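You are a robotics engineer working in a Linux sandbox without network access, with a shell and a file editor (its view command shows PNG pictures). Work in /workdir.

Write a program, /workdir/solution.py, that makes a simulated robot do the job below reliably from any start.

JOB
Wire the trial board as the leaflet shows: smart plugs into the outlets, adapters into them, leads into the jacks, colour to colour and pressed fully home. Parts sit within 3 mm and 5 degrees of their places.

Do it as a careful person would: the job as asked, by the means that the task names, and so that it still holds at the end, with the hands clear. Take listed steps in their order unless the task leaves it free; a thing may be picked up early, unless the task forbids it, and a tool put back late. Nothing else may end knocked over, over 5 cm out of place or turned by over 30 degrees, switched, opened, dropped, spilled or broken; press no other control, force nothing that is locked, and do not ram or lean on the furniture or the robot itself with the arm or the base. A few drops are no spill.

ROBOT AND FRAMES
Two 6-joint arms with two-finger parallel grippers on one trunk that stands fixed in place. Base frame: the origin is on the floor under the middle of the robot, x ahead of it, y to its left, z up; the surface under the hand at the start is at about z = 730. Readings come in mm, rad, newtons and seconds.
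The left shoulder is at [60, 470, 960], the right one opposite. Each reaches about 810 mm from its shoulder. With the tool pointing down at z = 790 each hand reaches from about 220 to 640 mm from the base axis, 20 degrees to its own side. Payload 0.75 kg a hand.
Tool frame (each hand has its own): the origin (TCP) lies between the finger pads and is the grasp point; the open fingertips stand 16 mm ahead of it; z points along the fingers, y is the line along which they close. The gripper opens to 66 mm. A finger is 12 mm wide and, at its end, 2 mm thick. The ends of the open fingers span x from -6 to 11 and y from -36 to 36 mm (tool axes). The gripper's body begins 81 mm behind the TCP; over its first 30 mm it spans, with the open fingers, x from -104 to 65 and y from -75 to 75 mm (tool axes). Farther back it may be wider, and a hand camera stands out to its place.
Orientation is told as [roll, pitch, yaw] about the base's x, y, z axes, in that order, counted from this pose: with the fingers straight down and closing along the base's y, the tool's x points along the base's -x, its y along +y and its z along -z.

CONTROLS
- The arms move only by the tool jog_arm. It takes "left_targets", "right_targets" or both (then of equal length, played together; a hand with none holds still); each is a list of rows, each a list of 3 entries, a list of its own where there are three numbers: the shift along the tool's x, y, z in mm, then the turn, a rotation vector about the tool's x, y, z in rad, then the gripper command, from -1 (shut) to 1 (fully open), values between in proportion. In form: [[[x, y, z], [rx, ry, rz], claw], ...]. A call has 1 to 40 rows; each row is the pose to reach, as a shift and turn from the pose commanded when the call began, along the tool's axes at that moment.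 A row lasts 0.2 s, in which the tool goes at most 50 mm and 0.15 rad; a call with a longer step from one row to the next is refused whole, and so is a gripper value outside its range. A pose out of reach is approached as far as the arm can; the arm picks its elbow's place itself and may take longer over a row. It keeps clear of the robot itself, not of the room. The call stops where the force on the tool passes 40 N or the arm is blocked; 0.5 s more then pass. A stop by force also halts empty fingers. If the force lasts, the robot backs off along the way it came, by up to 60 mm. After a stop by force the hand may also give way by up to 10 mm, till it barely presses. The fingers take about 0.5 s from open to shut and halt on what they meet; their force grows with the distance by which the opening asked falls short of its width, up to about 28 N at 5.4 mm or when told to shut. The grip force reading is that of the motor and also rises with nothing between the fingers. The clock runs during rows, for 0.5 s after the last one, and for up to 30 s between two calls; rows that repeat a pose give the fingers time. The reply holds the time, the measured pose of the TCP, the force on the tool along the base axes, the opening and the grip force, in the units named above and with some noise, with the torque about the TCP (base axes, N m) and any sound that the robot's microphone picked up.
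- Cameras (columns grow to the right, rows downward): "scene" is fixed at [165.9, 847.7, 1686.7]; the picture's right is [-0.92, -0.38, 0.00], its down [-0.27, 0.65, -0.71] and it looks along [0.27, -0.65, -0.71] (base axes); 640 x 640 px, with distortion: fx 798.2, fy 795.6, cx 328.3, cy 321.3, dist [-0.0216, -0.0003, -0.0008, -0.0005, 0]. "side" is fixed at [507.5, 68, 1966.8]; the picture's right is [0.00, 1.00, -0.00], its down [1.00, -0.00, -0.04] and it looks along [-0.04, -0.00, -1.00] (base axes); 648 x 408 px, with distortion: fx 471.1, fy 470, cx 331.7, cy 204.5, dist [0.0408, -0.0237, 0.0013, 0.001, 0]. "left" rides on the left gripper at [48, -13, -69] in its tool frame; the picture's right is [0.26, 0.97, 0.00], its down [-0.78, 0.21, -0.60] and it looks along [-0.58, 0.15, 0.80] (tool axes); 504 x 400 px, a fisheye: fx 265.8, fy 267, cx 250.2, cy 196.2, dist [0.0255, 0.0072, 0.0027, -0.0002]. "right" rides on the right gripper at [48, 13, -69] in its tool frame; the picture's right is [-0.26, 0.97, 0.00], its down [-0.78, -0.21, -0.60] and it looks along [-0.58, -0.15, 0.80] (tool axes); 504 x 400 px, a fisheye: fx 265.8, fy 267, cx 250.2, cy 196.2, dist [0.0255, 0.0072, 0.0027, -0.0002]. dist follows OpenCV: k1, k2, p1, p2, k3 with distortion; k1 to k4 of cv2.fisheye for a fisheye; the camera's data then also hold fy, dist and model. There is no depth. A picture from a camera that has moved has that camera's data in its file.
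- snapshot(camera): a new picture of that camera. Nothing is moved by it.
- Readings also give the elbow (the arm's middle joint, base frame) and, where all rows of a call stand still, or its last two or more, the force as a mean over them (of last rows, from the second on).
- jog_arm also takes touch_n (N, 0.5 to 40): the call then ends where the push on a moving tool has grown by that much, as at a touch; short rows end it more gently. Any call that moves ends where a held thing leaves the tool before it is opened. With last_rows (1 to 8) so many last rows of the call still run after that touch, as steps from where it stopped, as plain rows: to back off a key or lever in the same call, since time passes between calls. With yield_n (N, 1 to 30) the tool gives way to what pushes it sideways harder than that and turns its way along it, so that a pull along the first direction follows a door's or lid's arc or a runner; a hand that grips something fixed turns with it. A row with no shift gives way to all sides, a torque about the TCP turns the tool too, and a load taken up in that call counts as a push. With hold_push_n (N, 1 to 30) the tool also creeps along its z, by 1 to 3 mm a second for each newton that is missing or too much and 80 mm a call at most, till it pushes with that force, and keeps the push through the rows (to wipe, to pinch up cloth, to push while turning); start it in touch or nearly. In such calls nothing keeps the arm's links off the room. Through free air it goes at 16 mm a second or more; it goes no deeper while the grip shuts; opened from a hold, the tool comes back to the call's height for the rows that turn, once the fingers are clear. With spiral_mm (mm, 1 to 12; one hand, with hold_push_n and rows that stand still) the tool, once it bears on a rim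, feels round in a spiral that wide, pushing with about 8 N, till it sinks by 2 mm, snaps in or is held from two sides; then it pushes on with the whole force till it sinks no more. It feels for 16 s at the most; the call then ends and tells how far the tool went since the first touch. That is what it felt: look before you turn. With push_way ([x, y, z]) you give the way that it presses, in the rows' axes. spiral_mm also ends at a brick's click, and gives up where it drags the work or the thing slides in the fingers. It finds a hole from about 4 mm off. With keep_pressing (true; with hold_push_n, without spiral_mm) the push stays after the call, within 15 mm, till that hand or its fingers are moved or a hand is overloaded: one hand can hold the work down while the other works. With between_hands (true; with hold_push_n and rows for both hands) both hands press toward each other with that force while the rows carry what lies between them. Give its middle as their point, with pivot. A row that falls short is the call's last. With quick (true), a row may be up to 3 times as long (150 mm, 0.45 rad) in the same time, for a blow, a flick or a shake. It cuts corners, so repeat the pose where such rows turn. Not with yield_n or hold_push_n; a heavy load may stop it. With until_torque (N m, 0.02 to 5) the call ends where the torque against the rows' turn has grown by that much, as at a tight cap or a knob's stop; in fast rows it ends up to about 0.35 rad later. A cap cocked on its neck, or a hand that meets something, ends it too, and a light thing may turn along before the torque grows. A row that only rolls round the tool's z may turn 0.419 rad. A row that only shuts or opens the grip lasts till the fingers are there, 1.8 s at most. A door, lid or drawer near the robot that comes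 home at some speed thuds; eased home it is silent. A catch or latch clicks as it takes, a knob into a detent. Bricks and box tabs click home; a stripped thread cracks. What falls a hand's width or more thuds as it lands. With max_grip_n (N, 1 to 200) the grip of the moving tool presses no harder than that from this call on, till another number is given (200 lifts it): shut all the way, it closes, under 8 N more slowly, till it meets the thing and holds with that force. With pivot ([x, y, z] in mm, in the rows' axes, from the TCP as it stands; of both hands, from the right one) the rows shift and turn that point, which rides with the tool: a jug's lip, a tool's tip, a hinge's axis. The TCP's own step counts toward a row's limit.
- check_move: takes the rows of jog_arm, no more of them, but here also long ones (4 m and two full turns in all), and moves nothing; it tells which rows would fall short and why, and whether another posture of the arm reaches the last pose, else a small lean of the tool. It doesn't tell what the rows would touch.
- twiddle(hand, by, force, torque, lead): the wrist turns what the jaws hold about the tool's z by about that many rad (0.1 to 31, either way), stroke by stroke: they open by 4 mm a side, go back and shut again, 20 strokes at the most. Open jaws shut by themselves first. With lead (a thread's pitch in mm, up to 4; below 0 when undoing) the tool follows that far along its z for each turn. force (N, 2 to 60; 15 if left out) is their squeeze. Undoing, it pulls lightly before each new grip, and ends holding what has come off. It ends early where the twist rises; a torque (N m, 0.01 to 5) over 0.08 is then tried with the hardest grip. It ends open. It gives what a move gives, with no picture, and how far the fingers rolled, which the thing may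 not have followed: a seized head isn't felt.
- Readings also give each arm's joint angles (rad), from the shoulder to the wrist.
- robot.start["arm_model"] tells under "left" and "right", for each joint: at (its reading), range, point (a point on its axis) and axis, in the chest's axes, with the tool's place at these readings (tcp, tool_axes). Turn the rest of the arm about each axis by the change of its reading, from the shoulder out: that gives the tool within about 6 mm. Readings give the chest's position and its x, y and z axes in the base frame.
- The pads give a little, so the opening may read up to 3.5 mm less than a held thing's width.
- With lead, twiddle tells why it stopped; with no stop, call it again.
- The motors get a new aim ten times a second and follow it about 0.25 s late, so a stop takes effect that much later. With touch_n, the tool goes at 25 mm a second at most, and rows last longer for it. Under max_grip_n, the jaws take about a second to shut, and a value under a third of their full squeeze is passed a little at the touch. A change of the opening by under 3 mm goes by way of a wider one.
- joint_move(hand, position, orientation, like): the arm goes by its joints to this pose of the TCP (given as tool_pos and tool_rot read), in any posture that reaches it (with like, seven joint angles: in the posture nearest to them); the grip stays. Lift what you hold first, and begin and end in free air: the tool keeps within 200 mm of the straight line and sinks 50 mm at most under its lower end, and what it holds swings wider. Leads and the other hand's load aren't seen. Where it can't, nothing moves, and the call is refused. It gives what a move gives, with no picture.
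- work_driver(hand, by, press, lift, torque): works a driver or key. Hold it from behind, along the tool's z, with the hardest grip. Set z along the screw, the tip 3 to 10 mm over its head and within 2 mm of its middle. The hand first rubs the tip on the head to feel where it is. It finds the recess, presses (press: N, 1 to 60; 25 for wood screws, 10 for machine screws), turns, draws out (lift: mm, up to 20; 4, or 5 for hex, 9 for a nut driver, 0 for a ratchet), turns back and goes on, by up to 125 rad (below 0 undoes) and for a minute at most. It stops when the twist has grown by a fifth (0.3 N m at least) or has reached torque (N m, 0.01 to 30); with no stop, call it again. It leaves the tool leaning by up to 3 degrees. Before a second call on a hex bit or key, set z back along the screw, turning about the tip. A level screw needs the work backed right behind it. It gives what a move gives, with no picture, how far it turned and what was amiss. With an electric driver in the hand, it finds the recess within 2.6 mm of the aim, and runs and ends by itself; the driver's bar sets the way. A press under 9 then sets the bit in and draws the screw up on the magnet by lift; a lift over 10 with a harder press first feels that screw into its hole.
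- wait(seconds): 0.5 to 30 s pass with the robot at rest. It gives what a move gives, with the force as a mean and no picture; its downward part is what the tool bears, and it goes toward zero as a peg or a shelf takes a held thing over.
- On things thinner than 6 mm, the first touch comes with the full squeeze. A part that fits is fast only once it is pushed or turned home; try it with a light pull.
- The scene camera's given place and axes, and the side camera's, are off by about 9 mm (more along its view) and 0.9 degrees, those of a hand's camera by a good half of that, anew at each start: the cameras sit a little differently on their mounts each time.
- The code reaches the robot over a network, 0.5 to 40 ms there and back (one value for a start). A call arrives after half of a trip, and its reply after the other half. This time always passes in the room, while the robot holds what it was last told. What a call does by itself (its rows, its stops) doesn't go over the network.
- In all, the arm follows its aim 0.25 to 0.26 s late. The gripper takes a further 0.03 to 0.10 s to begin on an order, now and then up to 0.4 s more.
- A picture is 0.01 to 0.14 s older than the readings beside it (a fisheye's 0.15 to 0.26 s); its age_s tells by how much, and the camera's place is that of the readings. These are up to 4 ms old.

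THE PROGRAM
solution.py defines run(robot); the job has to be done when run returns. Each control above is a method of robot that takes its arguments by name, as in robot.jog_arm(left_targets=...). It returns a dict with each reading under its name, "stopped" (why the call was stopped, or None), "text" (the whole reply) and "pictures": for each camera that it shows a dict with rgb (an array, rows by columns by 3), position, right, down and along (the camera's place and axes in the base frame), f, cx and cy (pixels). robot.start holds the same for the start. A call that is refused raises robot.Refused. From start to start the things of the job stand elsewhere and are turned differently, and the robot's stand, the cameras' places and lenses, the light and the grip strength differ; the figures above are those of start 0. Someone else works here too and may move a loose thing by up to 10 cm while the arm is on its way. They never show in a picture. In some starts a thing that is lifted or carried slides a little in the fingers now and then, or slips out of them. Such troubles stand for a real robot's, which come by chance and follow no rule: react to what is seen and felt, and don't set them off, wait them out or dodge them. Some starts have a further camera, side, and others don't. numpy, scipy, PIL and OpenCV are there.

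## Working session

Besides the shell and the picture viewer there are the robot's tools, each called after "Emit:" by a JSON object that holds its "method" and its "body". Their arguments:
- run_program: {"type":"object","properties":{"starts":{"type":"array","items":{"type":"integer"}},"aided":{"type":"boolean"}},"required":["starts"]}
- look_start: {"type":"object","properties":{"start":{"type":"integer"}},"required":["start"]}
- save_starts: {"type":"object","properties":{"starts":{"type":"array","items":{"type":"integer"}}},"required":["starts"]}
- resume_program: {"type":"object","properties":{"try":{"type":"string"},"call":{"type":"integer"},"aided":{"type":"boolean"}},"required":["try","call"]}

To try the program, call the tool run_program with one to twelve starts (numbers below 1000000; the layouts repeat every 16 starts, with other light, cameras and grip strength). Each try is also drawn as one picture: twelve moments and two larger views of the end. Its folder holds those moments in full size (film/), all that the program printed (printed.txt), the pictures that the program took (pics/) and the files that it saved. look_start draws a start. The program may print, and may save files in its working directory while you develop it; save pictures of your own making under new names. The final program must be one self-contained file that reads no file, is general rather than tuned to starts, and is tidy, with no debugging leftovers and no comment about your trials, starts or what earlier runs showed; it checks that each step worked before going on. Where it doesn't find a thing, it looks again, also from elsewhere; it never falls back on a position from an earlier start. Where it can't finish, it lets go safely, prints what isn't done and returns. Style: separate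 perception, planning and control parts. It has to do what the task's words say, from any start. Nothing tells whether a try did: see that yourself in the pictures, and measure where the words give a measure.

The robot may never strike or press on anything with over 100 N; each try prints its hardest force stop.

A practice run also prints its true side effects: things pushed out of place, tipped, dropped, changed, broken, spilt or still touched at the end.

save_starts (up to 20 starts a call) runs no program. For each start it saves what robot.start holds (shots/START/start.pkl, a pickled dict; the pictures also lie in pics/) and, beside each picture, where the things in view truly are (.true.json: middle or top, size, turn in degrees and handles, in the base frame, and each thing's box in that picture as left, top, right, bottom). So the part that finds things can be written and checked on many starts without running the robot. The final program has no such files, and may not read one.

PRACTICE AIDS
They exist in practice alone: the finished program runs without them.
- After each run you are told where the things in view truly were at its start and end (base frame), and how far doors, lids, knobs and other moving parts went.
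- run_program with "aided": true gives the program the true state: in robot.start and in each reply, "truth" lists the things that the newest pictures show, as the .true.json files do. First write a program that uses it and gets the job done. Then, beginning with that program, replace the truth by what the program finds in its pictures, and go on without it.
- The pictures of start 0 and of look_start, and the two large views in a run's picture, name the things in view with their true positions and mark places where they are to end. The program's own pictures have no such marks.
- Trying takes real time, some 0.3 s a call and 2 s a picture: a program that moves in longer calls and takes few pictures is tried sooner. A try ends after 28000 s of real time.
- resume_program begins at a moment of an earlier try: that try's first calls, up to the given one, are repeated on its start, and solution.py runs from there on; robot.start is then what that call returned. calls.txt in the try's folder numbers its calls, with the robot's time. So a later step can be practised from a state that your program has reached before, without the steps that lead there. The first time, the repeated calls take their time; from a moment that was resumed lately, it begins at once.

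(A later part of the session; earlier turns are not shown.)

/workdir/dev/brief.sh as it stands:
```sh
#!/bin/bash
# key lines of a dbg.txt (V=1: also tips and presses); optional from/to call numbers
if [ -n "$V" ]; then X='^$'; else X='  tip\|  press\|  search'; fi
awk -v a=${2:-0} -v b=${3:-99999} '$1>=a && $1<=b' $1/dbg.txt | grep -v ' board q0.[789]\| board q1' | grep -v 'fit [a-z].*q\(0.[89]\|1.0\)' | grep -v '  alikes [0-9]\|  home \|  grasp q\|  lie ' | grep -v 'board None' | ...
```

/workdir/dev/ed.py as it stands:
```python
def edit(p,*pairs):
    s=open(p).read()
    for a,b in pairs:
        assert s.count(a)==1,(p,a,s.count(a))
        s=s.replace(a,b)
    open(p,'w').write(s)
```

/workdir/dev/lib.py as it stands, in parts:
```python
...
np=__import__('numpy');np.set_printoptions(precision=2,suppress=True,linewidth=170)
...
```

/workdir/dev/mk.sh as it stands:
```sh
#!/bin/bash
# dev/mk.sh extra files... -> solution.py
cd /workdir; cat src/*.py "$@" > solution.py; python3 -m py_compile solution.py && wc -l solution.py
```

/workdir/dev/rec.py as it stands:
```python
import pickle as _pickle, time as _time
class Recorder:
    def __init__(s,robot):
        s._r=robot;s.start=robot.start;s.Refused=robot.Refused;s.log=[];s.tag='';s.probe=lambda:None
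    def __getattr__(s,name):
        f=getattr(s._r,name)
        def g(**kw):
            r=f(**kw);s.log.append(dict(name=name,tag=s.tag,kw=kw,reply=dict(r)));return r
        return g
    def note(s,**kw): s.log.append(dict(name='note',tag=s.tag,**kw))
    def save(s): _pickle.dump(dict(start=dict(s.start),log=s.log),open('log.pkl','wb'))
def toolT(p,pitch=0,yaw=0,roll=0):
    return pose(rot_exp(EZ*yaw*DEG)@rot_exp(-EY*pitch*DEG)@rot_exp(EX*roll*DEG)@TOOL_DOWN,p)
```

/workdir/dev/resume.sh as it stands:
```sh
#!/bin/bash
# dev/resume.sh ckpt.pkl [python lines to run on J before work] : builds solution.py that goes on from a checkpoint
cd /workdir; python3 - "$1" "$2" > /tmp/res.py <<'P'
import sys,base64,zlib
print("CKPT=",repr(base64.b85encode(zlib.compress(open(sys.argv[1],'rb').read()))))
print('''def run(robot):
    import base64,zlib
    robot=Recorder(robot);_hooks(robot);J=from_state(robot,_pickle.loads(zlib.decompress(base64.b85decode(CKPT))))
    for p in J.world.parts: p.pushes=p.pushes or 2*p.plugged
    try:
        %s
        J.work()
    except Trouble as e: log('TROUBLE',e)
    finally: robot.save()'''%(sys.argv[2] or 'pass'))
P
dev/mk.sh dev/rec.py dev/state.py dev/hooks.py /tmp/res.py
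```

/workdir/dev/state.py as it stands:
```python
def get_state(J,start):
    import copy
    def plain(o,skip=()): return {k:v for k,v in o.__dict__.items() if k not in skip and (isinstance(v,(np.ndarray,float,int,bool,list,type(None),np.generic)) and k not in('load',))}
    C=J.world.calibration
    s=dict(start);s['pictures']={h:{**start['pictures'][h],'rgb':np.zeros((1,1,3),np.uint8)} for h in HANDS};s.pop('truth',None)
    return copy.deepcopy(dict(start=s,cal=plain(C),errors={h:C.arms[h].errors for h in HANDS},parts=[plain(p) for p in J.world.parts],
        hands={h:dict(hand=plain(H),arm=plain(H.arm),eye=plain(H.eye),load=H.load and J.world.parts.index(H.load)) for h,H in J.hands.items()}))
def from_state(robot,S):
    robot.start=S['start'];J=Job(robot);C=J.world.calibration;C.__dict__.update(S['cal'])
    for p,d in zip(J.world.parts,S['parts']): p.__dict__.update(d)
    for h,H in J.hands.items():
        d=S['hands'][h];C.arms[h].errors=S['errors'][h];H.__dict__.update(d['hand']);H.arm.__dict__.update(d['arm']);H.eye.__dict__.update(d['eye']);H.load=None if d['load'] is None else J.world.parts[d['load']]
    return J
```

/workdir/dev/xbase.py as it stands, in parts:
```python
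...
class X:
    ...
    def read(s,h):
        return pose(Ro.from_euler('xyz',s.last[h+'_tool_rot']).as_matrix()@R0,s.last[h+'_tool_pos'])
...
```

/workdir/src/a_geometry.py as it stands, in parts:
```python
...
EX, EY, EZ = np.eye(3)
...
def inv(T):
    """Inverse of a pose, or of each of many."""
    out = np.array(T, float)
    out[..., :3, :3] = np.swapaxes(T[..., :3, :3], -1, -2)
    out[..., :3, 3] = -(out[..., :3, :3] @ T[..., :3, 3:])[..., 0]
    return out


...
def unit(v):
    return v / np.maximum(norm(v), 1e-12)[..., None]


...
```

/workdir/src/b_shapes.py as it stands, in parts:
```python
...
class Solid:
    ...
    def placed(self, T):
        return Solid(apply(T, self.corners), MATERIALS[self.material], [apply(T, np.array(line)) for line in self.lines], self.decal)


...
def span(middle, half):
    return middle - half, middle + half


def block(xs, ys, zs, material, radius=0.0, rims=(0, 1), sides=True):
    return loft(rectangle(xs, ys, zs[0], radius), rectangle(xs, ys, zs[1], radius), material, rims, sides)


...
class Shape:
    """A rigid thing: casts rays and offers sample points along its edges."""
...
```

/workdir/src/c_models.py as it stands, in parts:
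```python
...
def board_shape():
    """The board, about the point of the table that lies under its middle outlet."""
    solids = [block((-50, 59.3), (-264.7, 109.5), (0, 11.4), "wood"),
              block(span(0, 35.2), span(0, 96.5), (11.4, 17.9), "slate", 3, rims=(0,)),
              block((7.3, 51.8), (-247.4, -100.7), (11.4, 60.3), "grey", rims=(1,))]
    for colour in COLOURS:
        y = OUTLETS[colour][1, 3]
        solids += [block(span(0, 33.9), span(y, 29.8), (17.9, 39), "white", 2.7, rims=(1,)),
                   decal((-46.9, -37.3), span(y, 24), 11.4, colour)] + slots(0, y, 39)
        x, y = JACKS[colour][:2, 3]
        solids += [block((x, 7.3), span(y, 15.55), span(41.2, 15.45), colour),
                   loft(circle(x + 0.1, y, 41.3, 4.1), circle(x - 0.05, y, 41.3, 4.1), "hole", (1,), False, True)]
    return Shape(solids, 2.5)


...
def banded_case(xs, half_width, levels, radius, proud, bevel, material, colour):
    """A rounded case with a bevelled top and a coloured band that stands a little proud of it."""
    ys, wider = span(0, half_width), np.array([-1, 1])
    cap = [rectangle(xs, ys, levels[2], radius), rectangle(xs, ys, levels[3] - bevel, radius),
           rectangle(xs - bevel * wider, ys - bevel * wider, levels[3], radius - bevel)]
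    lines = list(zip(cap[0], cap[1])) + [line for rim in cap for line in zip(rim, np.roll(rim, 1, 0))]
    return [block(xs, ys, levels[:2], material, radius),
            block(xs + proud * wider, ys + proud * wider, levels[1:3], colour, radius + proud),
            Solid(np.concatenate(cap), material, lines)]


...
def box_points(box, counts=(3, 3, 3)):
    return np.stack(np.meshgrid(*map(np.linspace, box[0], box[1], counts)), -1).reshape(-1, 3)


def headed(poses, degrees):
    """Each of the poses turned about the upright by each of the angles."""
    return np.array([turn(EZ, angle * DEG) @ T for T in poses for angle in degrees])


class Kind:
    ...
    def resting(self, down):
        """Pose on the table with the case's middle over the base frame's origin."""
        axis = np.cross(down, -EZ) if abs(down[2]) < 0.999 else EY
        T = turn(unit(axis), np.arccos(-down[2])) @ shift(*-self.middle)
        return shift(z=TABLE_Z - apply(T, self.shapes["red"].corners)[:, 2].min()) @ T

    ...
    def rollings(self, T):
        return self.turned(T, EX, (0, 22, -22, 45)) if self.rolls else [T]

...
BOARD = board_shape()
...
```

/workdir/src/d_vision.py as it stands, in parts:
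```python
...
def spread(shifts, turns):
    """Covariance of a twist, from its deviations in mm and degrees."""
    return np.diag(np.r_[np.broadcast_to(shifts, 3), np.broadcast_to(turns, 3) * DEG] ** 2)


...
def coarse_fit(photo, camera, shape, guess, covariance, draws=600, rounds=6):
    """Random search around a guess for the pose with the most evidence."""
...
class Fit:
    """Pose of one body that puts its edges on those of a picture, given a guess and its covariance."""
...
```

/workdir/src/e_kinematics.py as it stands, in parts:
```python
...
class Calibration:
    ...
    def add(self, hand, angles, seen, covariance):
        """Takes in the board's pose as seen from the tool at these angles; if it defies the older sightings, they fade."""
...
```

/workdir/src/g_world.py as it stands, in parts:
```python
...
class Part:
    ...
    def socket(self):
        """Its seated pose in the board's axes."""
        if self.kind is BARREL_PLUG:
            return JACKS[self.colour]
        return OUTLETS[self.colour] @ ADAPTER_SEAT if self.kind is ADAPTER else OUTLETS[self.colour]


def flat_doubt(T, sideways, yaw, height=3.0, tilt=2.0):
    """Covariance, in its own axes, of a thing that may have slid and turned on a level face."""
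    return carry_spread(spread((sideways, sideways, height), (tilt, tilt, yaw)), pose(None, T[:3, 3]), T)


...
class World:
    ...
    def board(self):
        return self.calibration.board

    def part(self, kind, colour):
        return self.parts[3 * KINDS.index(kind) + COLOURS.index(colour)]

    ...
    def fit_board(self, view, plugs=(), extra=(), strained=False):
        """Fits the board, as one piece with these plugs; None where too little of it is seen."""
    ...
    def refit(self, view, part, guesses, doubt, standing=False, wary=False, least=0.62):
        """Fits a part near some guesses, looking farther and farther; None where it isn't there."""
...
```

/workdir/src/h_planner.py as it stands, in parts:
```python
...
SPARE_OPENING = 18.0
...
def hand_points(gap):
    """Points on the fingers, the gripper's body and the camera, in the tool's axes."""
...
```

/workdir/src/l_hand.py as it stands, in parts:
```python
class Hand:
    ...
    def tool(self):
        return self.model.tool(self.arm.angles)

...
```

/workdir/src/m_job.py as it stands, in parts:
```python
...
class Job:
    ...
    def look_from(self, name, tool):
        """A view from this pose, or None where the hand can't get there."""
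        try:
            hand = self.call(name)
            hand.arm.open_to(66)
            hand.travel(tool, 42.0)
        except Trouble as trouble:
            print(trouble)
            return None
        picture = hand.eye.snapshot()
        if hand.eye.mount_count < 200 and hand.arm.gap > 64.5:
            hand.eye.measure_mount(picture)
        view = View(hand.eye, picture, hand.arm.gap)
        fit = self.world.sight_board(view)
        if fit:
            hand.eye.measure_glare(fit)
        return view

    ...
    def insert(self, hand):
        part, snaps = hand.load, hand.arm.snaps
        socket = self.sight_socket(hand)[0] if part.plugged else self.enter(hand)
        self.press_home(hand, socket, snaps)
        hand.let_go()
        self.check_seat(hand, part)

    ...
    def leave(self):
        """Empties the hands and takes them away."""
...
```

```bash
cd /workdir; V=1 dev/brief.sh runs/022_start129 | cut -c1-220
```

```text
0 PICK blueB left at [498.4 12.3 768.4] y1 pitch 30
9 INSERT blueB left gap 12.2 grasp [0.4 -28.9 0.9]
10 tip [1.1 -0.8] d -10.0 rot [0 -1.6 1.7] F [-9.6 11.2 1.6] snaps 7
10 press 4
12 tip [0 -1.8] d -10.5 rot [0.2 0.1 -0.] F [-7.9 8. 1.5] snaps 7
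12 press 0
16 SEAT blueB [0.3 0.5 -1.9] [-1.5 -0.2 1.1] seated snapped
```

```bash
cd /workdir; dev/resume.sh runs/021_start129/ckpt_319.pkl "b=J.world.part(BARREL_PLUG,'blue');J.install(b);J.leave();return"
```

```text
2475 solution.py
```

Emit:
{"method": "resume_program", "body": {"try": "021_start129", "call": 319}}

```text
start 129: the program ran to its end; ended at 557 s after 36 calls; force stops 0; side effects: none; picture: runs/023_start129/film.png
truly, at the start (base frame, mm): green smart plug middle [597.0, -281.0, 762.0], turned -59.0 degrees; red smart plug middle [634.0, -341.0, 762.0], turned -59.0 degrees; blue smart plug middle [561.0, -222.0, 762.0], turned -59.0 degrees; green adapter middle [661.0, 411.0, 760.0], turned -90.0 degrees; red adapter middle [660.0, 326.0, 760.0], turned -90.0 degrees; blue adapter middle [660.0, 241.0, 760.0], turned -90.0 degrees; green barrel plug middle [377.0, 412.0, 736.0], turned -90.0 degrees; red barrel plug middle [377.0, 327.0, 736.0], turned -90.0 degrees; blue barrel plug middle [377.0, 242.0, 736.0], turned -90.0 degrees; red adapter lead middle [510.0, 327.0, 736.0]; blue adapter lead middle [531.0, 288.0, 736.0]; green adapter lead middle [512.0, 411.0, 735.0]; smart plug holder middle [601.0, -279.0, 740.0], turned -59.0 degrees
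truly, at the end (base frame, mm): green smart plug middle [500.0, 195.0, 781.0], turned -90.0 degrees; red smart plug middle [499.0, 130.0, 781.0], turned -90.0 degrees; blue smart plug middle [500.0, 65.0, 781.0], turned -90.0 degrees; green adapter middle [492.0, 195.0, 816.0], turned -90.0 degrees; red adapter middle [491.0, 130.0, 816.0], turned -90.0 degrees; blue adapter middle [492.0, 65.0, 816.0], turned -90.0 degrees; green barrel plug middle [364.0, 382.0, 737.0], turned -173.0 degrees; red barrel plug middle [390.0, -56.0, 736.0], turned -164.0 degrees; blue barrel plug middle [485.0, 6.0, 771.0], turned -13.0 degrees; green adapter lead middle [404.0, 256.0, 751.0]; smart plug holder middle [601.0, -279.0, 740.0], turned -58.0 degrees; blue adapter lead middle [417.0, 72.0, 761.0]; adapter holder middle [673.0, 326.0, 740.0], turned -90.0 degrees; red adapter lead middle [403.0, 65.0, 761.0]
```

```bash
cd /workdir; V=1 dev/brief.sh runs/023_start129 | cut -c1-220
```

```text
0 LOCATE blueB
2 search blue ba q0.99 m44=44 red bar q1.00 m36=36 0s
4 search blue ba q0.96 m43=44 red bar q1.00 m35=36 0s
7 search blue ba q0.97 m36=44 red bar q0.98 m50=50 0s
7 PICK blueB left at [299. -57. 739.1] y-91 pitch 23
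17 INSERT blueB left gap 12.0 grasp [0.6 -17.5 0.3]
19 tip [1.9 -1.1] d 18.5 rot [-0.4 0.3 0.] F [2.7 -4.8 4.] snaps 6
23 tip [0.5 -0.6] d 4.9 rot [-0.8 -0.1 0.2] F [-15.5 20 1.1] snaps 6
25 tip [0 0.] d 4.1 rot [-0.4 -0.1 -0.1] F [-15.5 19.1 1.3] snaps 6
27 tip [-0.4 -0.3] d -3.4 rot [-0.8 1.1 0.6] F [-18.2 20.4 4.8] snaps 6
27 press 4
29 tip [-0.6 -0.4] d -8.0 rot [-0.6 1. 0.5] F [-11.8 9.7 5.] snaps 7
29 press 8
31 tip [-0.9 -1.4] d -8.8 rot [-0.5 0 -0.] F [0.4 -13.8 9.] snaps 7
31 press 0
35 SEAT blueB [-0.9 0.1 -1.8] [-0.6 -0.4 0.8] seated snapped
```

```bash
cd /workdir; cat src/d_vision.py
```

```text
# =============================================================================
# Perception: matching shapes to pictures
# =============================================================================

UNKNOWN = MATERIALS.index("table")
LOOK_SPREAD = np.array([0.42, 0.09, 0.09])
USUAL_GLARE = 0.35  # pixels by which a bright face seems to reach into a black one


def look_features(rgb):
    """Log brightness and two chromas of colours that are given relative to the table's grey."""
    total = rgb.sum(-1) + 0.15
    return np.stack([np.log(total / 3.15), (rgb[..., 0] - rgb[..., 1]) / total,
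                     (rgb[..., 2] - (rgb[..., 0] + rgb[..., 1]) / 2) / total], -1)


class Photo:
    """A picture with its colours scaled so that the table reads (1, 1, 1)."""

    def __init__(self, picture, glare=USUAL_GLARE):
        self.lens = Lens(picture)
        self.glare = glare
        rgb = np.asarray(picture["rgb"], np.float32)
        some = cv2.blur(rgb, (5, 5))[::4, ::4].reshape(-1, 3)
        level = some.mean(1)
        plain = (some.max(1) - some.min(1) < 0.22 * level) & (level > 0.5 * np.percentile(level, 85))
        grey = np.median(some[plain], 0) if plain.sum() > 50 else np.full(3, np.median(level))
        self.grey = np.maximum(grey, 10)
        self.ceiling = 255 / self.grey
        self.rgb = cv2.GaussianBlur(rgb / self.grey, (0, 0), 0.6)
        self.hidden = np.zeros(rgb.shape[:2], bool)
        self._evidence = None

    def evidence(self):
        """For each material and pixel, from -1 to 1: how much the pixel speaks for that material."""
        if self._evidence is None:
            def ramp(value, low, high):
                return np.clip((value - low) / (high - low), 0, 1)

            r, g, b = np.moveaxis(self.rgb, -1, 0)
            top = self.rgb.max(-1) + 0.06
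            level = self.rgb.mean(-1)
            shares = {"red": ramp((r - np.maximum(g, b)) / top, 0.3, 0.45),
                      "green": ramp((g - np.maximum(r, b)) / top, 0.12, 0.26),
                      "blue": ramp((b - np.maximum(r, g)) / top, 0.15, 0.28)}
            coloured = np.max(list(shares.values()), 0)
            warm = ramp((r - b) / top, 0.08, 0.2) * (1 - coloured)
            plain = 1 - np.maximum(coloured, warm)
            maps = {colour: share - (1 - share) * ramp(level, 0.0, 0.25) for colour, share in shares.items()}
            bright = np.maximum(ramp(level, 1.08, 1.25), 0.4 * ramp(level / self.ceiling.mean(), 0.95, 0.99))
            maps["white"] = 0.5 * (plain * (ramp(level, 0.3, 0.55) + bright) - 1)
            maps["black"] = 0.5 * (2 * (1 - coloured) * (1 - 0.5 * warm) * ramp(level, 0.5, 0.3) - 1)
            maps["hole"] = 2 * ramp(level, 0.7, 0.3) - 1
            maps["wood"] = 0.2 * (2 * warm * ramp(level, 0.25, 0.4) - 1)
            maps["brown"] = 0.3 * (2 * warm * ramp(level, 0.85, 0.65) - 1)
            self._evidence = np.zeros((len(MATERIALS),) + level.shape, np.float32)
            for name, value in maps.items():
                self._evidence[MATERIALS.index(name)] = value * ~self.hidden
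        return self._evidence

    def hide(self, camera, bodies):
        """Marks the pixels that these bodies cover as telling nothing."""
        rays = self.lens.coarse_rays()
        depth = cast_scene(bodies, camera[:3, 3], rays.reshape(-1, 3) @ camera[:3, :3].T)[0]
        covered = cv2.dilate(np.isfinite(depth).reshape(rays.shape[:2]).astype(np.uint8), np.ones((3, 3)))
        self.hidden |= cv2.resize(covered, self.hidden.shape[::-1], interpolation=cv2.INTER_NEAREST) > 0
        self._evidence = None

    def hide_colours(self, camera, bodies):
        """Marks the coloured pixels that these bodies account for as telling nothing."""
        for colour in map(MATERIALS.index, COLOURS):
            painted = np.zeros(self.hidden.shape, np.uint8)
            for shape, T in bodies:
                for solid in shape.solids:
                    corners = apply(inv(camera) @ T, solid.corners)
                    if solid.material == colour and corners[:, 2].min() > 0:
                        cv2.fillConvexPoly(painted, cv2.convexHull(np.rint(self.lens.project(corners)).astype(np.int32)), 1)
            self.hidden |= (cv2.dilate(painted, np.ones((11, 11))) > 0) & (self.evidence()[colour] > -0.5)
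        self._evidence = None

    def sample(self, pixels):
        pixels = np.asarray(pixels, np.float32)
        flat = pixels.reshape(len(pixels), -1, 2)
        colours = cv2.remap(self.rgb, flat[..., 0], flat[..., 1], cv2.INTER_CUBIC, borderMode=cv2.BORDER_REPLICATE)
        return np.maximum(colours, 0).reshape(pixels.shape[:-1] + (3,))

    def expected(self, material, upward):
        shade = 0.68 + 0.32 * np.clip(upward, -0.5, 1)
        return look_features(np.minimum(LOOK_TABLE[material] * shade[..., None], self.ceiling))


def cast_scene(bodies, origin, rays):
    """First hit of each ray among (shape, pose) bodies: distance, body, solid, material, normal's z."""
    count = len(rays)
    depth, body, solid = np.full(count, np.inf), np.full(count, -1), np.zeros(count, int)
    material, upward = np.full(count, UNKNOWN), np.ones(count)
    for index, (shape, T) in enumerate(bodies):
        d, s, n = shape.cast(apply(inv(T), origin), rays @ T[:3, :3])
        hit = d < depth
        depth[hit], body[hit], solid[hit] = d[hit], index, s[hit]
        material[hit], upward[hit] = shape.materials[s[hit]], n[hit] @ T[2, :3]
    return depth, body, solid, material, upward


class Outline:
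    """The edge points of one body that a picture should show, with the looks on either side of them."""

    def __init__(self, photo, camera, bodies, index):
        shape, T = bodies[index]
        self.photo = photo
        lens = photo.lens
        view = inv(camera) @ T
        points = apply(view, shape.edge_points)
        steps = shape.edge_steps @ view[:3, :3].T
        pixels = lens.project(points)
        length = norm(lens.project(points + steps) - pixels)
        stride = np.clip(np.floor(2.0 / np.maximum(length, 1e-3)), 1, 4)
        keep = np.flatnonzero(lens.contains(pixels, 5) & (points[:, 2] > 0.3 * norm(points))
                              & (length > 0.1) & (np.arange(len(points)) % stride == 0))
        ray = unit(points[keep])
        across = unit(np.cross(steps[keep], ray)) / lens.focal[0]
        offsets = np.array([-2.2, -0.4, 0.4, 2.2])
        rays = unit(ray + offsets[:, None, None] * across).reshape(-1, 3) @ camera[:3, :3].T
        depth, body, solid, material, upward = (a.reshape(4, -1) for a in cast_scene(bodies, camera[:3, 3], rays))
        looks = photo.expected(material, upward)
        own = (body[1:3] == index) & (solid[1:3] == shape.edge_owner[keep])
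        in_sight = own.any(0) & (depth[1:3].max(0) > 0.995 * norm(points[keep]) - 0.5)
        contrast = norm((looks[2] - looks[1]) / LOOK_SPREAD)
        crowding = np.maximum(norm((looks[0] - looks[1]) / LOOK_SPREAD), norm((looks[3] - looks[2]) / LOOK_SPREAD))
        finger = material == MATERIALS.index("finger")
        masked = finger.any(0) & (shape.materials[0] != MATERIALS.index("finger"))
        good = in_sight & (contrast > 0.55) & (crowding < 0.6 * contrast) & ~masked
        keep = keep[good]
        self.points, self.steps = shape.edge_points[keep], shape.edge_steps[keep]
        self.sample_index = keep
        self.looks = looks[1:3, good]
        self.known = material[1:3, good] != UNKNOWN
        self.materials = material[1:3, good]
        self.upward = upward[1:3, good]
        crease = (material[1] == material[2])[good]
        self.weight = np.minimum(length[keep] * stride[keep] / 3, 1) * np.where(crease, 0.25, 1)
        self.weight *= np.clip(contrast[good] / 2, 0.3, 1)

    def __len__(self):
        return len(self.points)

    def search(self, view, reach):
        """Scores each place across each edge, up to 'reach' pixels off, as being that edge."""
        lens = self.photo.lens
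        pixels = lens.project(apply(view, self.points))
        along = unit(lens.project(apply(view, self.points + 0.01 * self.steps)) - pixels)
        self.origin, self.normal = pixels, np.column_stack([along[:, 1], -along[:, 0]])
        offsets = np.arange(-reach - 2, reach + 2.01, 0.5)
        places = pixels[:, None] + offsets[:, None] * self.normal[:, None]
        colours = (self.photo.sample(places - 0.7 * along[:, None]) + self.photo.sample(places + 0.7 * along[:, None])) / 2
        slope = norm(colours[:, 5:-3] - colours[:, 3:-5])
        sides = look_features(colours[:, :-8]), look_features(colours[:, 8:])
        score = np.ones_like(slope)
        dimming = np.minimum(*(wanted[:, :1] - seen[..., 0] for seen, wanted in zip(sides, self.looks)))
        shadow = (0.7 * np.clip(dimming, 0, 1) * self.known.all(0)[:, None])[..., None] * (1, 0, 0)
        for seen, wanted, known in zip(sides, self.looks, self.known):
            tint = wanted[:, None] * (0, 1, 1)
            paling = np.clip(dot(wanted[:, None] - seen, tint) / (dot(tint, tint) + 1e-6), -0.2, 0.4)
            misfit = (((seen + shadow + paling[..., None] * tint - wanted[:, None]) / LOOK_SPREAD) ** 2).sum(-1)
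            score *= np.maximum(1 / (1 + misfit / 6) ** 2, np.where(known, 0.0, 0.4)[:, None])
        change = (sides[1] - sides[0]) / LOOK_SPREAD
        wanted = ((self.looks[1] - self.looks[0]) / LOOK_SPREAD)[:, None]
        agreement = (change * unit(wanted)).sum(-1)
        score *= np.clip(agreement / np.clip(0.4 * norm(wanted), 0.3, 2.0), 0, 1)
        before, here, after = slope[:, :-2], slope[:, 1:-1], slope[:, 2:]
        peak = (here >= before) & (here > after) & lens.contains(places[:, 5:-5], 2)
        levels = colours[:, 1:-9].mean(-1), colours[:, 9:-1].mean(-1)
        self.brightening = (levels[1] - levels[0]) / (levels[1] + levels[0] + 0.05)
        summit = np.clip(0.25 * (after - before) / np.maximum(2 * here - before - after, 1e-6), -0.25, 0.25)
        self.offsets = offsets[5:-5] + summit + self.photo.glare * self.brightening
        self.scores = score[:, 1:-1] * peak * np.clip(here / np.maximum(slope.max(1, keepdims=True), 1e-6) * 3, 0, 1)

    def linearise(self, view):
        """How far each edge has moved across itself since the search, and its change with the body's twist."""
        lens = self.photo.lens
        points = apply(view, self.points)
        pixels = lens.project(points)
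        moved = ((pixels - self.origin) * self.normal).sum(1)
        pull = np.column_stack([((lens.project(points + 0.01 * axis) - pixels) * self.normal).sum(1) / 0.01
                                for axis in view[:3, :3].T])
        return moved, np.column_stack([pull, np.cross(self.points, pull)])

    def match(self, moved, width):
        """Soft choice of the edge found near each expected one: the gap to it and the trust in it."""
        gaps = self.offsets - moved[:, None]
        trust = self.scores / (1 + (gaps / width) ** 2) ** 2
        self.best = np.arange(len(gaps)), trust.argmax(1)
        return gaps[self.best], trust[self.best]


def support(photo, camera, shape, poses, only=None):
    """For many poses of a shape, or of only one material of it: the evidence and the area, in pixels."""
    points, normals, areas, materials = shape.skin()
    if only is not None:
        areas = areas * (materials == MATERIALS.index(only))
    evidence, lens = photo.evidence(), photo.lens
    scores, sizes = [], []
    for first in range(0, len(poses), 500):
        views = (inv(camera) @ poses[first:first + 500]).astype(np.float32)
        turned = views[:, :3, :3].transpose(0, 2, 1)
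        places = points.astype(np.float32) @ turned + views[:, None, :3, 3]
        facing = -((normals.astype(np.float32) @ turned) * places).sum(-1)
        pixels = lens.project(places)
        inside = lens.contains(pixels) & (places[..., 2] > 0)
        size = np.maximum(facing, 0) * inside * areas * lens.focal[0] ** 2 / np.maximum(norm(places), 20) ** 3
        u, v = np.moveaxis(np.rint(np.where(inside[..., None], pixels, 0)).astype(int), -1, 0)
        scores.append((size * evidence[materials, v, u]).sum(1))
        sizes.append((size * ~photo.hidden[v, u]).sum(1))
    return np.concatenate(scores), np.concatenate(sizes)


def twist_poses(twists):
    poses = np.tile(np.eye(4), (len(twists), 1, 1))
    poses[:, :3, :3], poses[:, :3, 3] = Rotation.from_rotvec(twists[:, 3:]).as_matrix(), twists[:, :3]
    return poses


def spread(shifts, turns):
    """Covariance of a twist, from its deviations in mm and degrees."""
    return np.diag(np.r_[np.broadcast_to(shifts, 3), np.broadcast_to(turns, 3) * DEG] ** 2)


def adjoint(T):
    """Carries a twist from the axes of T to the axes that T is given in."""
    A = np.zeros((6, 6))
    A[:3, :3] = A[3:, 3:] = T[:3, :3]
    A[:3, 3:] = np.cross(T[:3, 3], T[:3, :3].T).T
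    return A


def carry_spread(covariance, source, target):
    """Covariance of a twist in the axes of 'source', restated in the axes of 'target'."""
    A = adjoint(inv(target) @ source)
    return A @ covariance @ A.T


def coarse_fit(photo, camera, shape, guess, covariance, draws=600, rounds=6):
    """Random search around a guess for the pose with the most evidence."""
    random = np.random.default_rng(2)
    root = np.linalg.cholesky(covariance + 1e-12 * np.eye(6))
    mean, scatter = np.zeros(6), 1.5 * np.eye(6)
    for _ in range(rounds):
        draw = mean + random.standard_normal((draws, 6)) @ np.linalg.cholesky(scatter).T
        score, size = support(photo, camera, shape, guess @ twist_poses(draw @ root.T))
        best = draw[np.argsort(0.004 * size.mean() * (draw ** 2).sum(1) - score)[:max(12, draws // 25)]]
        mean, scatter = best.mean(0), np.cov(best.T) + 0.08 * scatter
    return guess @ twist_pose(root @ mean)


class Fit:
    """Pose of one body that puts its edges on those of a picture, given a guess and its covariance."""

    EDGE_ERROR = 0.8

    def __init__(self, photo, camera, bodies, index, covariance, start=None, reaches=(9, 4, 3)):
        shape, guess = bodies[index]
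        bodies = list(bodies)
        prior = np.linalg.inv(covariance)
        T = guess if start is None else start
        self.quality, self.count, self.information = 0.0, 0.0, np.zeros((6, 6))
        for reach in reaches:
            bodies[index] = (shape, T)
            self.outline = outline = Outline(photo, camera, bodies, index)
            if len(outline) < 8:
                break
            outline.search(inv(camera) @ T, reach)
            for width in np.array([0.6, 0.45, 0.3, 0.25]) * reach:
                moved, slopes = outline.linearise(inv(camera) @ T)
                gaps, trust = outline.match(moved, width)
                weight = outline.weight * trust / self.EDGE_ERROR ** 2
                self.information = slopes.T @ (weight[:, None] * slopes)
                pull = slopes.T @ (weight * gaps) - prior @ pose_twist(inv(guess) @ T)
                T = T @ twist_pose(np.linalg.solve(self.information + prior, pull))
            trust = outline.match(outline.linearise(inv(camera) @ T)[0], 2.0)[1]
            self.count = outline.weight.sum()
            self.quality = (outline.weight * np.minimum(trust / 0.3, 1)).sum() / self.count
        self.pose, self.view = T, inv(camera) @ T
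        self.covariance = np.linalg.inv(self.information + prior)
        offset = pose_twist(inv(guess) @ T)
        self.surprise = offset @ prior @ offset

    def glare(self):
        """The camera's glare that would fit this picture best, and the weight of that estimate."""
        outline = self.outline
        moved, slopes = outline.linearise(self.view)
        gaps, trust = outline.match(moved, 1.0)
        slopes = np.column_stack([slopes, -outline.brightening[outline.best]])
        weight = outline.weight * trust / self.EDGE_ERROR ** 2
        covariance = np.linalg.inv(slopes.T @ (weight[:, None] * slopes) + 1e-3 * np.eye(7))
        return outline.photo.glare + covariance[6] @ slopes.T @ (weight * gaps), 1 / covariance[6, 6]
```

```bash
cd /workdir; cat src/e_kinematics.py; dev/mk.sh; python3 - <<'P'
import ast,re,collections
s=open('solution.py').read();t=ast.parse(s)
names=collections.Counter(re.findall(r'[A-Za-z_]\w*',s))
defs=set()
for n in ast.walk(t):
    if isinstance(n,(ast.FunctionDef,ast.ClassDef)): defs.add(n.name)
    if isinstance(n,ast.Name) and isinstance(n.ctx,ast.Store): defs.add(n.id)
    if isinstance(n,ast.Attribute) and isinstance(n.ctx,ast.Store): defs.add(n.attr)
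    if isinstance(n,ast.arg): defs.add(n.arg)
print('once:',[d for d in defs if names[d]==1])
loads={n.attr for n in ast.walk(t) if isinstance(n,ast.Attribute) and isinstance(n.ctx,ast.Load)}
print('attr never read:',{n.attr for n in ast.walk(t) if isinstance(n,ast.Attribute) and isinstance(n.ctx,ast.Store)}-loads)
for f in ast.walk(t):
    if isinstance(f,ast.FunctionDef):
        st={n.id for n in ast.walk(f) if isinstance(n,ast.Name) and isinstance(n.ctx,ast.Store)}|{a.arg for a in f.args.args}
        ld={n.id for n in ast.walk(f) if isinstance(n,ast.Name) and isinstance(n.ctx,ast.Load)}
        u=st-ld-{'_','self'}
        if u: print(f.name,u)
print(max(map(len,s.splitlines())),[ (i+1,len(l)) for i,l in enumerate(s.splitlines()) if len(l)>135])
print(re.findall(r'.*(?:open\(|truth|pickle|import ).*',s))
P
```

```text
# =============================================================================
# Perception: where the hands truly are
# =============================================================================

HANDS = ("left", "right")


class Linkage:
    """Kinematics of one arm, from the robot's own description; works on one posture or on many.

    The angles are those of waist, shoulder, elbow, forearm roll, wrist bend and wrist roll.
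    """

    def __init__(self, start, hand):
        model = start["arm_model"][hand]
        joints = [i for i, (low, high) in enumerate(model["range"]) if high > low]
        chest = np.asarray(start["chest position"], float)
        points = np.asarray(model["point"], float)[joints] + chest
        tool_axes = Rotation.from_matrix(np.array(model["tool_axes"], float).T).as_matrix()
        tool = pose(tool_axes, np.asarray(model["tcp"], float) + chest)
        self.shoulder = points[1]
        self.upper_arm, self.forearm = norm(points[2] - points[1]), norm(points[4] - points[2])
        self.hand_length = norm(tool[:3, 3] - points[4])
        home = self.solve(tool)
        signs = np.sign(dot(self.chain(home)[2], np.asarray(model["axis"], float)[joints]))
        travel = (np.asarray(model["range"], float) - np.asarray(model["at"], float)[:, None])[joints]
        self.limits = np.sort(home[:, None] + signs[:, None] * travel).T

    def chain(self, angles):
        """Tool pose, and each joint's point and axis."""
        waist, lean, elbow, roll, bend, spin = (angles[..., i, None] for i in range(6))
        out, side = np.cos(waist) * EX + np.sin(waist) * EY, np.cos(waist) * EY - np.sin(waist) * EX
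        fore = np.sin(lean + elbow) * out + np.cos(lean + elbow) * EZ
        hinge = np.cos(roll) * side + np.sin(roll) * np.cross(fore, side)
        z = np.cos(bend) * fore + np.sin(bend) * np.cross(hinge, fore)
        y = np.cos(spin) * hinge + np.sin(spin) * np.cross(z, hinge)
        shoulder = self.shoulder + 0 * out
        elbow_point = shoulder + self.upper_arm * (np.sin(lean) * out + np.cos(lean) * EZ)
        wrist = elbow_point + self.forearm * fore
        T = np.zeros(angles.shape[:-1] + (4, 4))
        T[..., :3, :] = np.stack([np.cross(y, z), y, z, wrist + self.hand_length * z], -1)
        T[..., 3, 3] = 1
        return (T, np.stack([shoulder, shoulder, elbow_point, wrist, wrist, wrist], -2),
                np.stack([EZ + 0 * out, side, side, fore, hinge, z], -2))

    def forward(self, angles):
        return self.chain(angles)[0]

    def jacobian(self, angles):
        """The tool's twist, in its own axes, for a turn of each joint."""
        T, points, axes = self.chain(angles)
        return np.hstack([np.cross(axes, T[:3, 3] - points) @ T[:3, :3], axes @ T[:3, :3]]).T

    def to_wrist(self, T):
        return T[..., :3, 3] - self.hand_length * T[..., :3, 2] - self.shoulder

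    def spare_reach(self, T):
        return self.upper_arm + self.forearm - norm(self.to_wrist(T))

    def solve(self, T):
        """Angles for a pose; for one out of reach, those of the stretched arm."""
        a, b, wrist = self.upper_arm, self.forearm, self.to_wrist(T)
        distance = np.clip(norm(wrist), 50, a + b)
        waist = np.arctan2(wrist[..., 1], wrist[..., 0])
        lean = (np.arctan2(norm(wrist[..., :2]), wrist[..., 2])
                - np.arccos(np.clip((a * a + distance ** 2 - b * b) / (2 * a * distance), -1, 1)))
        elbow = np.arccos(np.clip((distance ** 2 - a * a - b * b) / (2 * a * b), -1, 1))
        angles = np.stack([waist, lean, elbow] + [0 * waist] * 3, -1)
        axes = self.chain(angles)[2]
        side, fore, y, z = axes[..., 1, :], axes[..., 3, :], T[..., :3, 1], T[..., :3, 2]
        roll = np.arctan2(dot(z, side), dot(z, np.cross(side, fore)))
        hinge = np.cos(roll)[..., None] * side + np.sin(roll)[..., None] * np.cross(fore, side)
        angles[..., 3], angles[..., 4] = roll, np.arccos(np.clip(dot(z, fore), -1, 1))
        angles[..., 5] = np.arctan2(dot(y, np.cross(z, hinge)), dot(y, hinge))
        return angles

    def loads(self, angles):
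        """Rough torque (N m) of the arm's own weight on each joint."""
        T, points, axes = self.chain(angles)
        elbow, wrist = points[..., 2, :], points[..., 4, :]
        torque = 0
        for joints, middle in ((2, (self.shoulder + elbow) / 2), (3, (elbow + wrist) / 2),
                               (6, 0.6 * wrist + 0.4 * T[..., :3, 3])):
            torque += dot(np.cross(middle[..., None, :] - points, -0.008 * EZ), axes) * (np.arange(6) < joints)
        return torque


class ArmModel:
    """Turns read angles into the true pose of the tool: joint offsets, sag under load and a tool offset."""

    DOUBT = np.r_[np.array([1.5, 1.5, 2, 2, 2, 3]) * DEG, 1e-6, 0.003, 0.004, 0.01, 0.01, 1e-6, 2, 2, 2, np.full(3, 0.7 * DEG)]

    def __init__(self, start, hand):
        self.linkage = Linkage(start, hand)
        self.errors = np.zeros(len(self.DOUBT))

    def bent(self, angles):
        return angles + self.errors[:6] + self.errors[6:12] * self.linkage.loads(angles)

    def tool(self, angles):
        return self.linkage.forward(self.bent(angles)) @ twist_pose(self.errors[12:])

    def angles(self, tool):
        true = self.linkage.solve(tool @ inv(twist_pose(self.errors[12:])))
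        rough = true - self.errors[:6]
        return rough - self.errors[6:12] * self.linkage.loads(rough)

    def slopes(self, angles):
        """The tool's twist for a change of each error."""
        jacobian = self.linkage.jacobian(self.bent(angles))
        return np.hstack([jacobian, jacobian * self.linkage.loads(angles), np.eye(6)])


class Calibration:
    """Both arms' errors and the board's place on the table, from all sightings of the board."""

    UNMODELLED = spread(0.6, 0.2)
    SIZE = len(ArmModel.DOUBT)
    PLANAR = [0, 1, 5]

    def __init__(self, start):
        self.arms = {hand: ArmModel(start, hand) for hand in HANDS}
        self.board = None
        self.sightings = []
        self.prior = 1 / np.r_[ArmModel.DOUBT, ArmModel.DOUBT, 200, 200, 1] ** 2
        self.covariance = np.diag(1 / self.prior)

    def block(self, hand):
        first = HANDS.index(hand) * self.SIZE
        return slice(first, first + self.SIZE)

    def slopes(self, hand, angles, tool):
        """Change of the board's pose as this tool should see it, for each unknown."""
        slopes = np.zeros((6, len(self.prior)))
        slopes[:, self.block(hand)] = -adjoint(inv(self.board) @ tool) @ self.arms[hand].slopes(angles)
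        slopes[:, -3:] = np.eye(6)[:, self.PLANAR]
        return slopes

    def tool_doubt(self, hand, angles):
        slopes, block = self.arms[hand].slopes(angles), self.block(hand)
        return slopes @ self.covariance[block, block] @ slopes.T + self.UNMODELLED

    def board_doubt(self, hand, angles):
        tool = self.arms[hand].tool(angles)
        slopes = self.slopes(hand, angles, tool)
        return slopes @ self.covariance @ slopes.T + carry_spread(self.UNMODELLED, tool, self.board)

    def add(self, hand, angles, seen, covariance):
        """Takes in the board's pose as seen from the tool at these angles; if it defies the older sightings, they fade."""
        if self.board is None:
            T = self.arms[hand].tool(angles) @ seen
            self.board = shift(T[0, 3], T[1, 3], TABLE_Z) @ turn(EZ, heading(T))
        miss = pose_twist(inv(self.board) @ self.arms[hand].tool(angles) @ seen)
        upset = miss @ np.linalg.solve(self.board_doubt(hand, angles) + covariance, miss) > 40
        if upset:
            self.sightings = [(*old[:3], old[3] / (100 if old[0] == hand else 1)) for old in self.sightings]
        weight = np.linalg.inv(covariance + carry_spread(self.UNMODELLED, np.eye(4), seen))
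        self.sightings = self.sightings[:16] + self.sightings[16:][-24:] + [(hand, angles, seen, weight)]
        for _ in range(3 if upset or len(self.sightings) < 12 else 1):
            self.improve()

    def improve(self):
        values = np.r_[self.arms["left"].errors, self.arms["right"].errors, 0, 0, 0]
        normal, pull = np.diag(self.prior), -self.prior * values
        for hand, angles, seen, weight in self.sightings:
            tool = self.arms[hand].tool(angles)
            miss, slopes = pose_twist(inv(self.board) @ tool @ seen), self.slopes(hand, angles, tool)
            weight = weight * min(1.0, 5 / np.sqrt(miss @ weight @ miss + 1e-9))
            normal += slopes.T @ weight @ slopes
            pull += slopes.T @ weight @ miss
        self.covariance = np.linalg.inv(normal)
        step = self.covariance @ pull
        for hand in HANDS:
            self.arms[hand].errors += step[self.block(hand)]
        self.board = self.board @ shift(*step[-3:-1]) @ turn(EZ, step[-1])


2356 solution.py
once: ['__len__', 'sample_index', 'run']
attr never read: {'upward', 'sample_index'}
143 [(411, 137), (1656, 143)]
['from functools import lru_cache', 'import numpy as np', 'import cv2', 'from scipy.spatial import ConvexHull', 'from scipy.spatial.transform import Rotation', '    def in_the_open(self, part):', '               lambda: part.sure and (world.in_the_open(part) or len(part.sight_lines) > 2))', '        if not world.in_the_open(part):', '            if fellow is not part and fellow.merit and not world.in_the_open(fellow):']
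```

```bash
cd /workdir; grep -n "\.materials\|\.covariance" src/*.py | cut -c1-170; awk 'length>130{print FILENAME":"FNR": "$0}' src/*.py
```

```text
src/b_shapes.py:81:        self.materials = np.array([s.material for s in solids])
src/d_vision.py:101:        material[hit], upward[hit] = shape.materials[s[hit]], n[hit] @ T[2, :3]
src/d_vision.py:131:        masked = finger.any(0) & (shape.materials[0] != MATERIALS.index("finger"))
src/d_vision.py:138:        self.materials = material[1:3, good]
src/d_vision.py:283:        self.covariance = np.linalg.inv(self.information + prior)
src/e_kinematics.py:126:        self.covariance = np.diag(1 / self.prior)
src/e_kinematics.py:141:        return slopes @ self.covariance[block, block] @ slopes.T + self.UNMODELLED
src/e_kinematics.py:146:        return slopes @ self.covariance @ slopes.T + carry_spread(self.UNMODELLED, tool, self.board)
src/e_kinematics.py:171:        self.covariance = np.linalg.inv(normal)
src/e_kinematics.py:172:        step = self.covariance @ pull
src/b_shapes.py:33:         return Solid(apply(T, self.corners), MATERIALS[self.material], [apply(T, np.array(line)) for line in self.lines], self.decal)
src/c_models.py:95:         self.leaning_poses = headed([self.resting(down) for down in unit(box_points([[-1] * 3, [1] * 3], (4, 4, 4)))], range(0, 360, 20))
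src/c_models.py:162:                   [(EY, (4, 0, 18)), (EY, (-4, 0, 18)), (EY, (-20, 0, 20)), (EZ, (-17, 0, 18))], (3, 0, 8), (span(0, 45), span(0, 35)))
src/g_world.py:128:         shape = Shape(BOARD.solids + [s.placed(p.socket() @ p.lie) for p in plugs for s in p.shape.solids], 2.5) if plugs else BOARD
src/g_world.py:141:                 fits.append(Fit(view.photo, view.camera, bodies, 0, wide, coarse_fit(view.photo, view.camera, shape, guess, wide)))
src/g_world.py:148:         """Fits the board and, unless the arm is under strain, refines the calibration; the parts keep their places by the board."""
src/g_world.py:199:         fit = self.refit(view, part, kind.rollings(guess), flat_doubt(guess, sideways, yaw), standing, not (standing or kind.rolls))
src/g_world.py:213:                 if other.kind is part.kind and other is not part and other.holder is not None and not (other.standing and other.sure):
src/g_world.py:235:             fit = self.fit_board(view, [other for other in self.parts if other.done and other is not part], extra, strained) or fit
src/g_world.py:313:                     doubt = flat_doubt(guess, 6, 10, 4, 10 if poses is kind.leaning_poses else 2) + kind.rolls * spread(0, (12, 0, 0))
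src/h_planner.py:240:             points = hand_points(width + SPARE_OPENING) @ grasps[widths == width, :3, :3].swapaxes(1, 2) + grasps[widths == width, None, :3, 3]
src/h_planner.py:304:         tools = model.tool(np.concatenate([np.linspace(a, b, int(np.abs(b - a).max() / 0.03) + 3) for a, b in zip(path, path[1:])]))
```

```bash
cd /workdir; grep -n "\.decal" src/*.py | cut -c1-150; python3 - <<'P'
import sys; sys.path.insert(0,'dev')
from ed import edit
edit('src/a_geometry.py',('from functools import lru_cache\n','''"""Wires the trial board: smart plugs into the outlets, adapters into them, barrel plugs into the jacks.

Perception fits models of the board and the plugs to the hand cameras' pictures and calibrates the arms on the board.
Planning chooses the hand, the grasp, any stops on the table for a new grip, and the paths.
Control drives the soft joints, and the job ties the steps together, checking each and recovering from mishaps.
"""

from functools import lru_cache
'''))
edit('src/d_vision.py',('        self.sample_index = keep\n',''),('        self.materials = material[1:3, good]\n        self.upward = upward[1:3, good]\n',''),
 ('        self.covariance = np.linalg.inv(self.information + prior)\n',''))
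edit('src/c_models.py',
('''        self.leaning_poses = headed([self.resting(down) for down in unit(box_points([[-1] * 3, [1] * 3], (4, 4, 4)))], range(0, 360, 20))
''','''        leans = [self.resting(down) for down in unit(box_points([[-1] * 3, [1] * 3], (4, 4, 4)))]
        self.leaning_poses = headed(leans, range(0, 360, 20))
'''),
('''(EZ, (-17, 0, 18))], (3, 0, 8), (span(0, 45), span(0, 35)))''','''(EZ, (-17, 0, 18))],
                  (3, 0, 8), (span(0, 45), span(0, 35)))'''))
edit('src/g_world.py',
('''        shape = Shape(BOARD.solids + [s.placed(p.socket() @ p.lie) for p in plugs for s in p.shape.solids], 2.5) if plugs else BOARD
''','''        solids = [solid.placed(plug.socket() @ plug.lie) for plug in plugs for solid in plug.shape.solids]
        shape = Shape(BOARD.solids + solids, 2.5) if plugs else BOARD
'''),
('''                fits.append(Fit(view.photo, view.camera, bodies, 0, wide, coarse_fit(view.photo, view.camera, shape, guess, wide)))
''','''                start = coarse_fit(view.photo, view.camera, shape, guess, wide)
                fits.append(Fit(view.photo, view.camera, bodies, 0, wide, start))
'''),
('''"""Fits the board and, unless the arm is under strain, refines the calibration; the parts keep their places by the board."""''',
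 '''"""Fits the board and, unless the arm is strained, refines the calibration; the parts' places move with the board's."""'''),
('''        fit = self.refit(view, part, kind.rollings(guess), flat_doubt(guess, sideways, yaw), standing, not (standing or kind.rolls))
''','''        wary = not (standing or kind.rolls)
        fit = self.refit(view, part, kind.rollings(guess), flat_doubt(guess, sideways, yaw), standing, wary)
'''),
('''                if other.kind is part.kind and other is not part and other.holder is not None and not (other.standing and other.sure):
''','''                fellow = other.kind is part.kind and other is not part and other.holder is not None
                if fellow and not (other.standing and other.sure):
'''),
('''            fit = self.fit_board(view, [other for other in self.parts if other.done and other is not part], extra, strained) or fit
''','''            plugs = [other for other in self.parts if other.done and other is not part]
            fit = self.fit_board(view, plugs, extra, strained) or fit
'''),
('''                    doubt = flat_doubt(guess, 6, 10, 4, 10 if poses is kind.leaning_poses else 2) + kind.rolls * spread(0, (12, 0, 0))
''','''                    tilt = 10 if poses is kind.leaning_poses else 2
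                    doubt = flat_doubt(guess, 6, 10, 4, tilt) + kind.rolls * spread(0, (12, 0, 0))
'''))
edit('src/h_planner.py',
('''            points = hand_points(width + SPARE_OPENING) @ grasps[widths == width, :3, :3].swapaxes(1, 2) + grasps[widths == width, None, :3, 3]
''','''            alike = grasps[widths == width]
            points = hand_points(width + SPARE_OPENING) @ alike[:, :3, :3].swapaxes(1, 2) + alike[:, None, :3, 3]
'''),
('''        tools = model.tool(np.concatenate([np.linspace(a, b, int(np.abs(b - a).max() / 0.03) + 3) for a, b in zip(path, path[1:])]))
''','''        legs = [np.linspace(a, b, int(np.abs(b - a).max() / 0.03) + 3) for a, b in zip(path, path[1:])]
        tools = model.tool(np.concatenate(legs))
'''))
edit('src/m_job.py',('''    except Trouble as trouble:
        print(trouble)
    job.leave()''','''    except (Trouble, robot.Refused, np.linalg.LinAlgError) as trouble:
        print(trouble)
    job.leave()'''))
P
sed -n 20,60p src/b_shapes.py
```

```text
src/b_shapes.py:28:        self.decal = decal
src/b_shapes.py:33:        return Solid(apply(T, self.corners), MATERIALS[self.material], [apply(T, np.array(line)) for line in self.lines], self.deca

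class Solid:
    """Convex hull of some corners; 'lines' are the edges worth matching in a picture."""

    def __init__(self, corners, material, lines=(), decal=False):
        self.corners = np.asarray(corners, float)
        self.material = MATERIALS.index(material)
        self.lines = list(lines)
        self.decal = decal
        planes = ConvexHull(self.corners).equations
        self.planes = planes[np.sort(np.unique(np.round(planes, 4) + 0.0, axis=0, return_index=True)[1])]

    def placed(self, T):
        return Solid(apply(T, self.corners), MATERIALS[self.material], [apply(T, np.array(line)) for line in self.lines], self.decal)


def loft(first, second, material, rims=(0, 1), sides=True, decal=False):
    """Solid between two outlines of equally many points."""
    lines = list(zip(first, second)) if sides else []
    for rim in rims:
        outline = (first, second)[rim]
        lines += list(zip(outline, np.roll(outline, 1, 0)))
    return Solid(np.r_[first, second], material, lines, decal)


def rectangle(xs, ys, z, radius=0.0):
    points = []
    for k, (x, y) in enumerate(((xs[1] - radius, ys[1] - radius), (xs[0] + radius, ys[1] - radius),
                                (xs[0] + radius, ys[0] + radius), (xs[1] - radius, ys[0] + radius))):
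        for angle in (k + np.linspace(0, 1, 4 if radius else 1)) * np.pi / 2:
            points.append((x + radius * np.cos(angle), y + radius * np.sin(angle), z))
    return np.array(points)


def circle(x, y, z, radius, count=10):
    """Outline of a circle that stands square to the x axis."""
    angles = np.arange(count) * 2 * np.pi / count
    return np.column_stack([np.full(count, x), y + radius * np.cos(angles), z + radius * np.sin(angles)])


def span(middle, half):
```

```bash
cd /workdir; grep -n "False, True)" src/*.py | cut -c1-170; python3 - <<'P'
import sys; sys.path.insert(0,'dev')
from ed import edit
edit('src/b_shapes.py',('lines=(), decal=False):','lines=()):'),('        self.decal = decal\n',''),
(' for line in self.lines], self.decal)',' for line in self.lines])'),('sides=True, decal=False):','sides=True):'),('material, lines, decal)','material, lines)'),
('(1,), False, True)','(1,), False)'))
edit('src/c_models.py',('(1,), False, True)','(1,), False)'))
P
dev/mk.sh; cat bak/src_021/*.py > /tmp/old_sol.py; cp solution.py /tmp/new_sol.py; cd /tmp; timeout 500 python3 - <<'P'
import pickle,numpy as np,glob,time
import old_sol as A,new_sol as B
assert np.array_equal(A.BOARD.planes,B.BOARD.planes) and np.array_equal(A.BOARD.edge_points,B.BOARD.edge_points)
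for a,b in zip(A.KINDS,B.KINDS):
    assert np.array_equal(a.leaning_poses,b.leaning_poses) and np.array_equal(a.shapes['red'].planes,b.shapes['red'].planes)
print('same')
P
cd /workdir; cat dev/t9.py | head -30; timeout 400 python3 dev/t9.py 2>&1 | tail -12
```

```text
src/b_shapes.py:69:    return loft(rectangle(xs, ys, z - 0.1, radius), rectangle(xs, ys, z + 0.05, radius), material, (1,), False, True)
src/c_models.py:27:                   loft(circle(x + 0.1, y, 41.3, 4.1), circle(x - 0.05, y, 41.3, 4.1), "hole", (1,), False, True)]
src/m_job.py:251:            for anyhow in (False, True):
2368 solution.py
same
exec(open('/workdir/dev/lib.py').read());exec(open('/workdir/dev/state.py').read())
class R: pass
def load(f):
    J=from_state(R(),pickle.load(open(f,'rb')))
    for p in J.world.parts: p.stops=[]
    return J
def sim(J,part,T,spring=None):
    part.pose=T
    for i in range(7):
        h,g,w=J.plan(part,lambda p:p.pick(T))
        g=squared(part.kind,g);st=J.plan(part,lambda p:p.next_stop(h,g,w,False))
        print('  ',h,'pitch',round(np.arctan2(g[0,2],-g[2,2])/DEG),'->',None if st is None else (st[:3,3].round(),round(heading(st)/DEG),st[2,:3].round(1)))
        if st is None: break
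        part.stops.append(st);T=st if spring is None else pose(rot_exp(EZ*spring*DEG),st[:3,3]);part.pose=T
    part.stops=[]
J=load('runs/019_start110/ckpt_336.pkl');p=J.world.part(ADAPTER,'green');p.holder=p.holder
for r in (ADAPTER.falls[3],ADAPTER.falls[0],ADAPTER.falls[2]):
    for yaw in (179,60): print('A',yaw);sim(J,p,shift(410,255,0)@turn(EZ,yaw*DEG)@r)
J=load('runs/019_start102/ckpt_563.pkl');p=J.world.part(BARREL_PLUG,'green')
print('B');sim(J,p,shift(330,-60,736.3)@turn(EZ,-124*DEG),-124)
   left pitch 23 -> None
A 179
   left pitch 135 -> (array([293., 136., 750.]), -100, array([-1.,  0.,  0.]))
   left pitch 68 -> (array([291., 125., 744.]), -100, array([-0.7,  0. ,  0.7]))
   left pitch 23 -> None
A 60
   left pitch 135 -> (array([293., 136., 750.]), -100, array([-1.,  0.,  0.]))
   left pitch 68 -> (array([291., 125., 744.]), -100, array([-0.7,  0. ,  0.7]))
   left pitch 23 -> None
B
   right pitch 0 -> (array([332., -63., 736.]), -80, array([0., 0., 1.]))
   right pitch 16 -> None
```

```bash
cd /workdir; mkdir -p bak/src_024; cp src/*.py bak/src_024/; cp solution.py bak/final_024.py; tail -12 solution.py
```

```text
def run(robot):
    job = Job(robot)
    try:
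        job.survey()
        job.work()
    except (Trouble, robot.Refused, np.linalg.LinAlgError) as trouble:
        print(trouble)
    job.leave()
    undone = [part.name for part in job.world.undone(*KINDS)]
    print("Not done: " + ", ".join(undone) if undone else "Done: all nine plugs are seated.")
```

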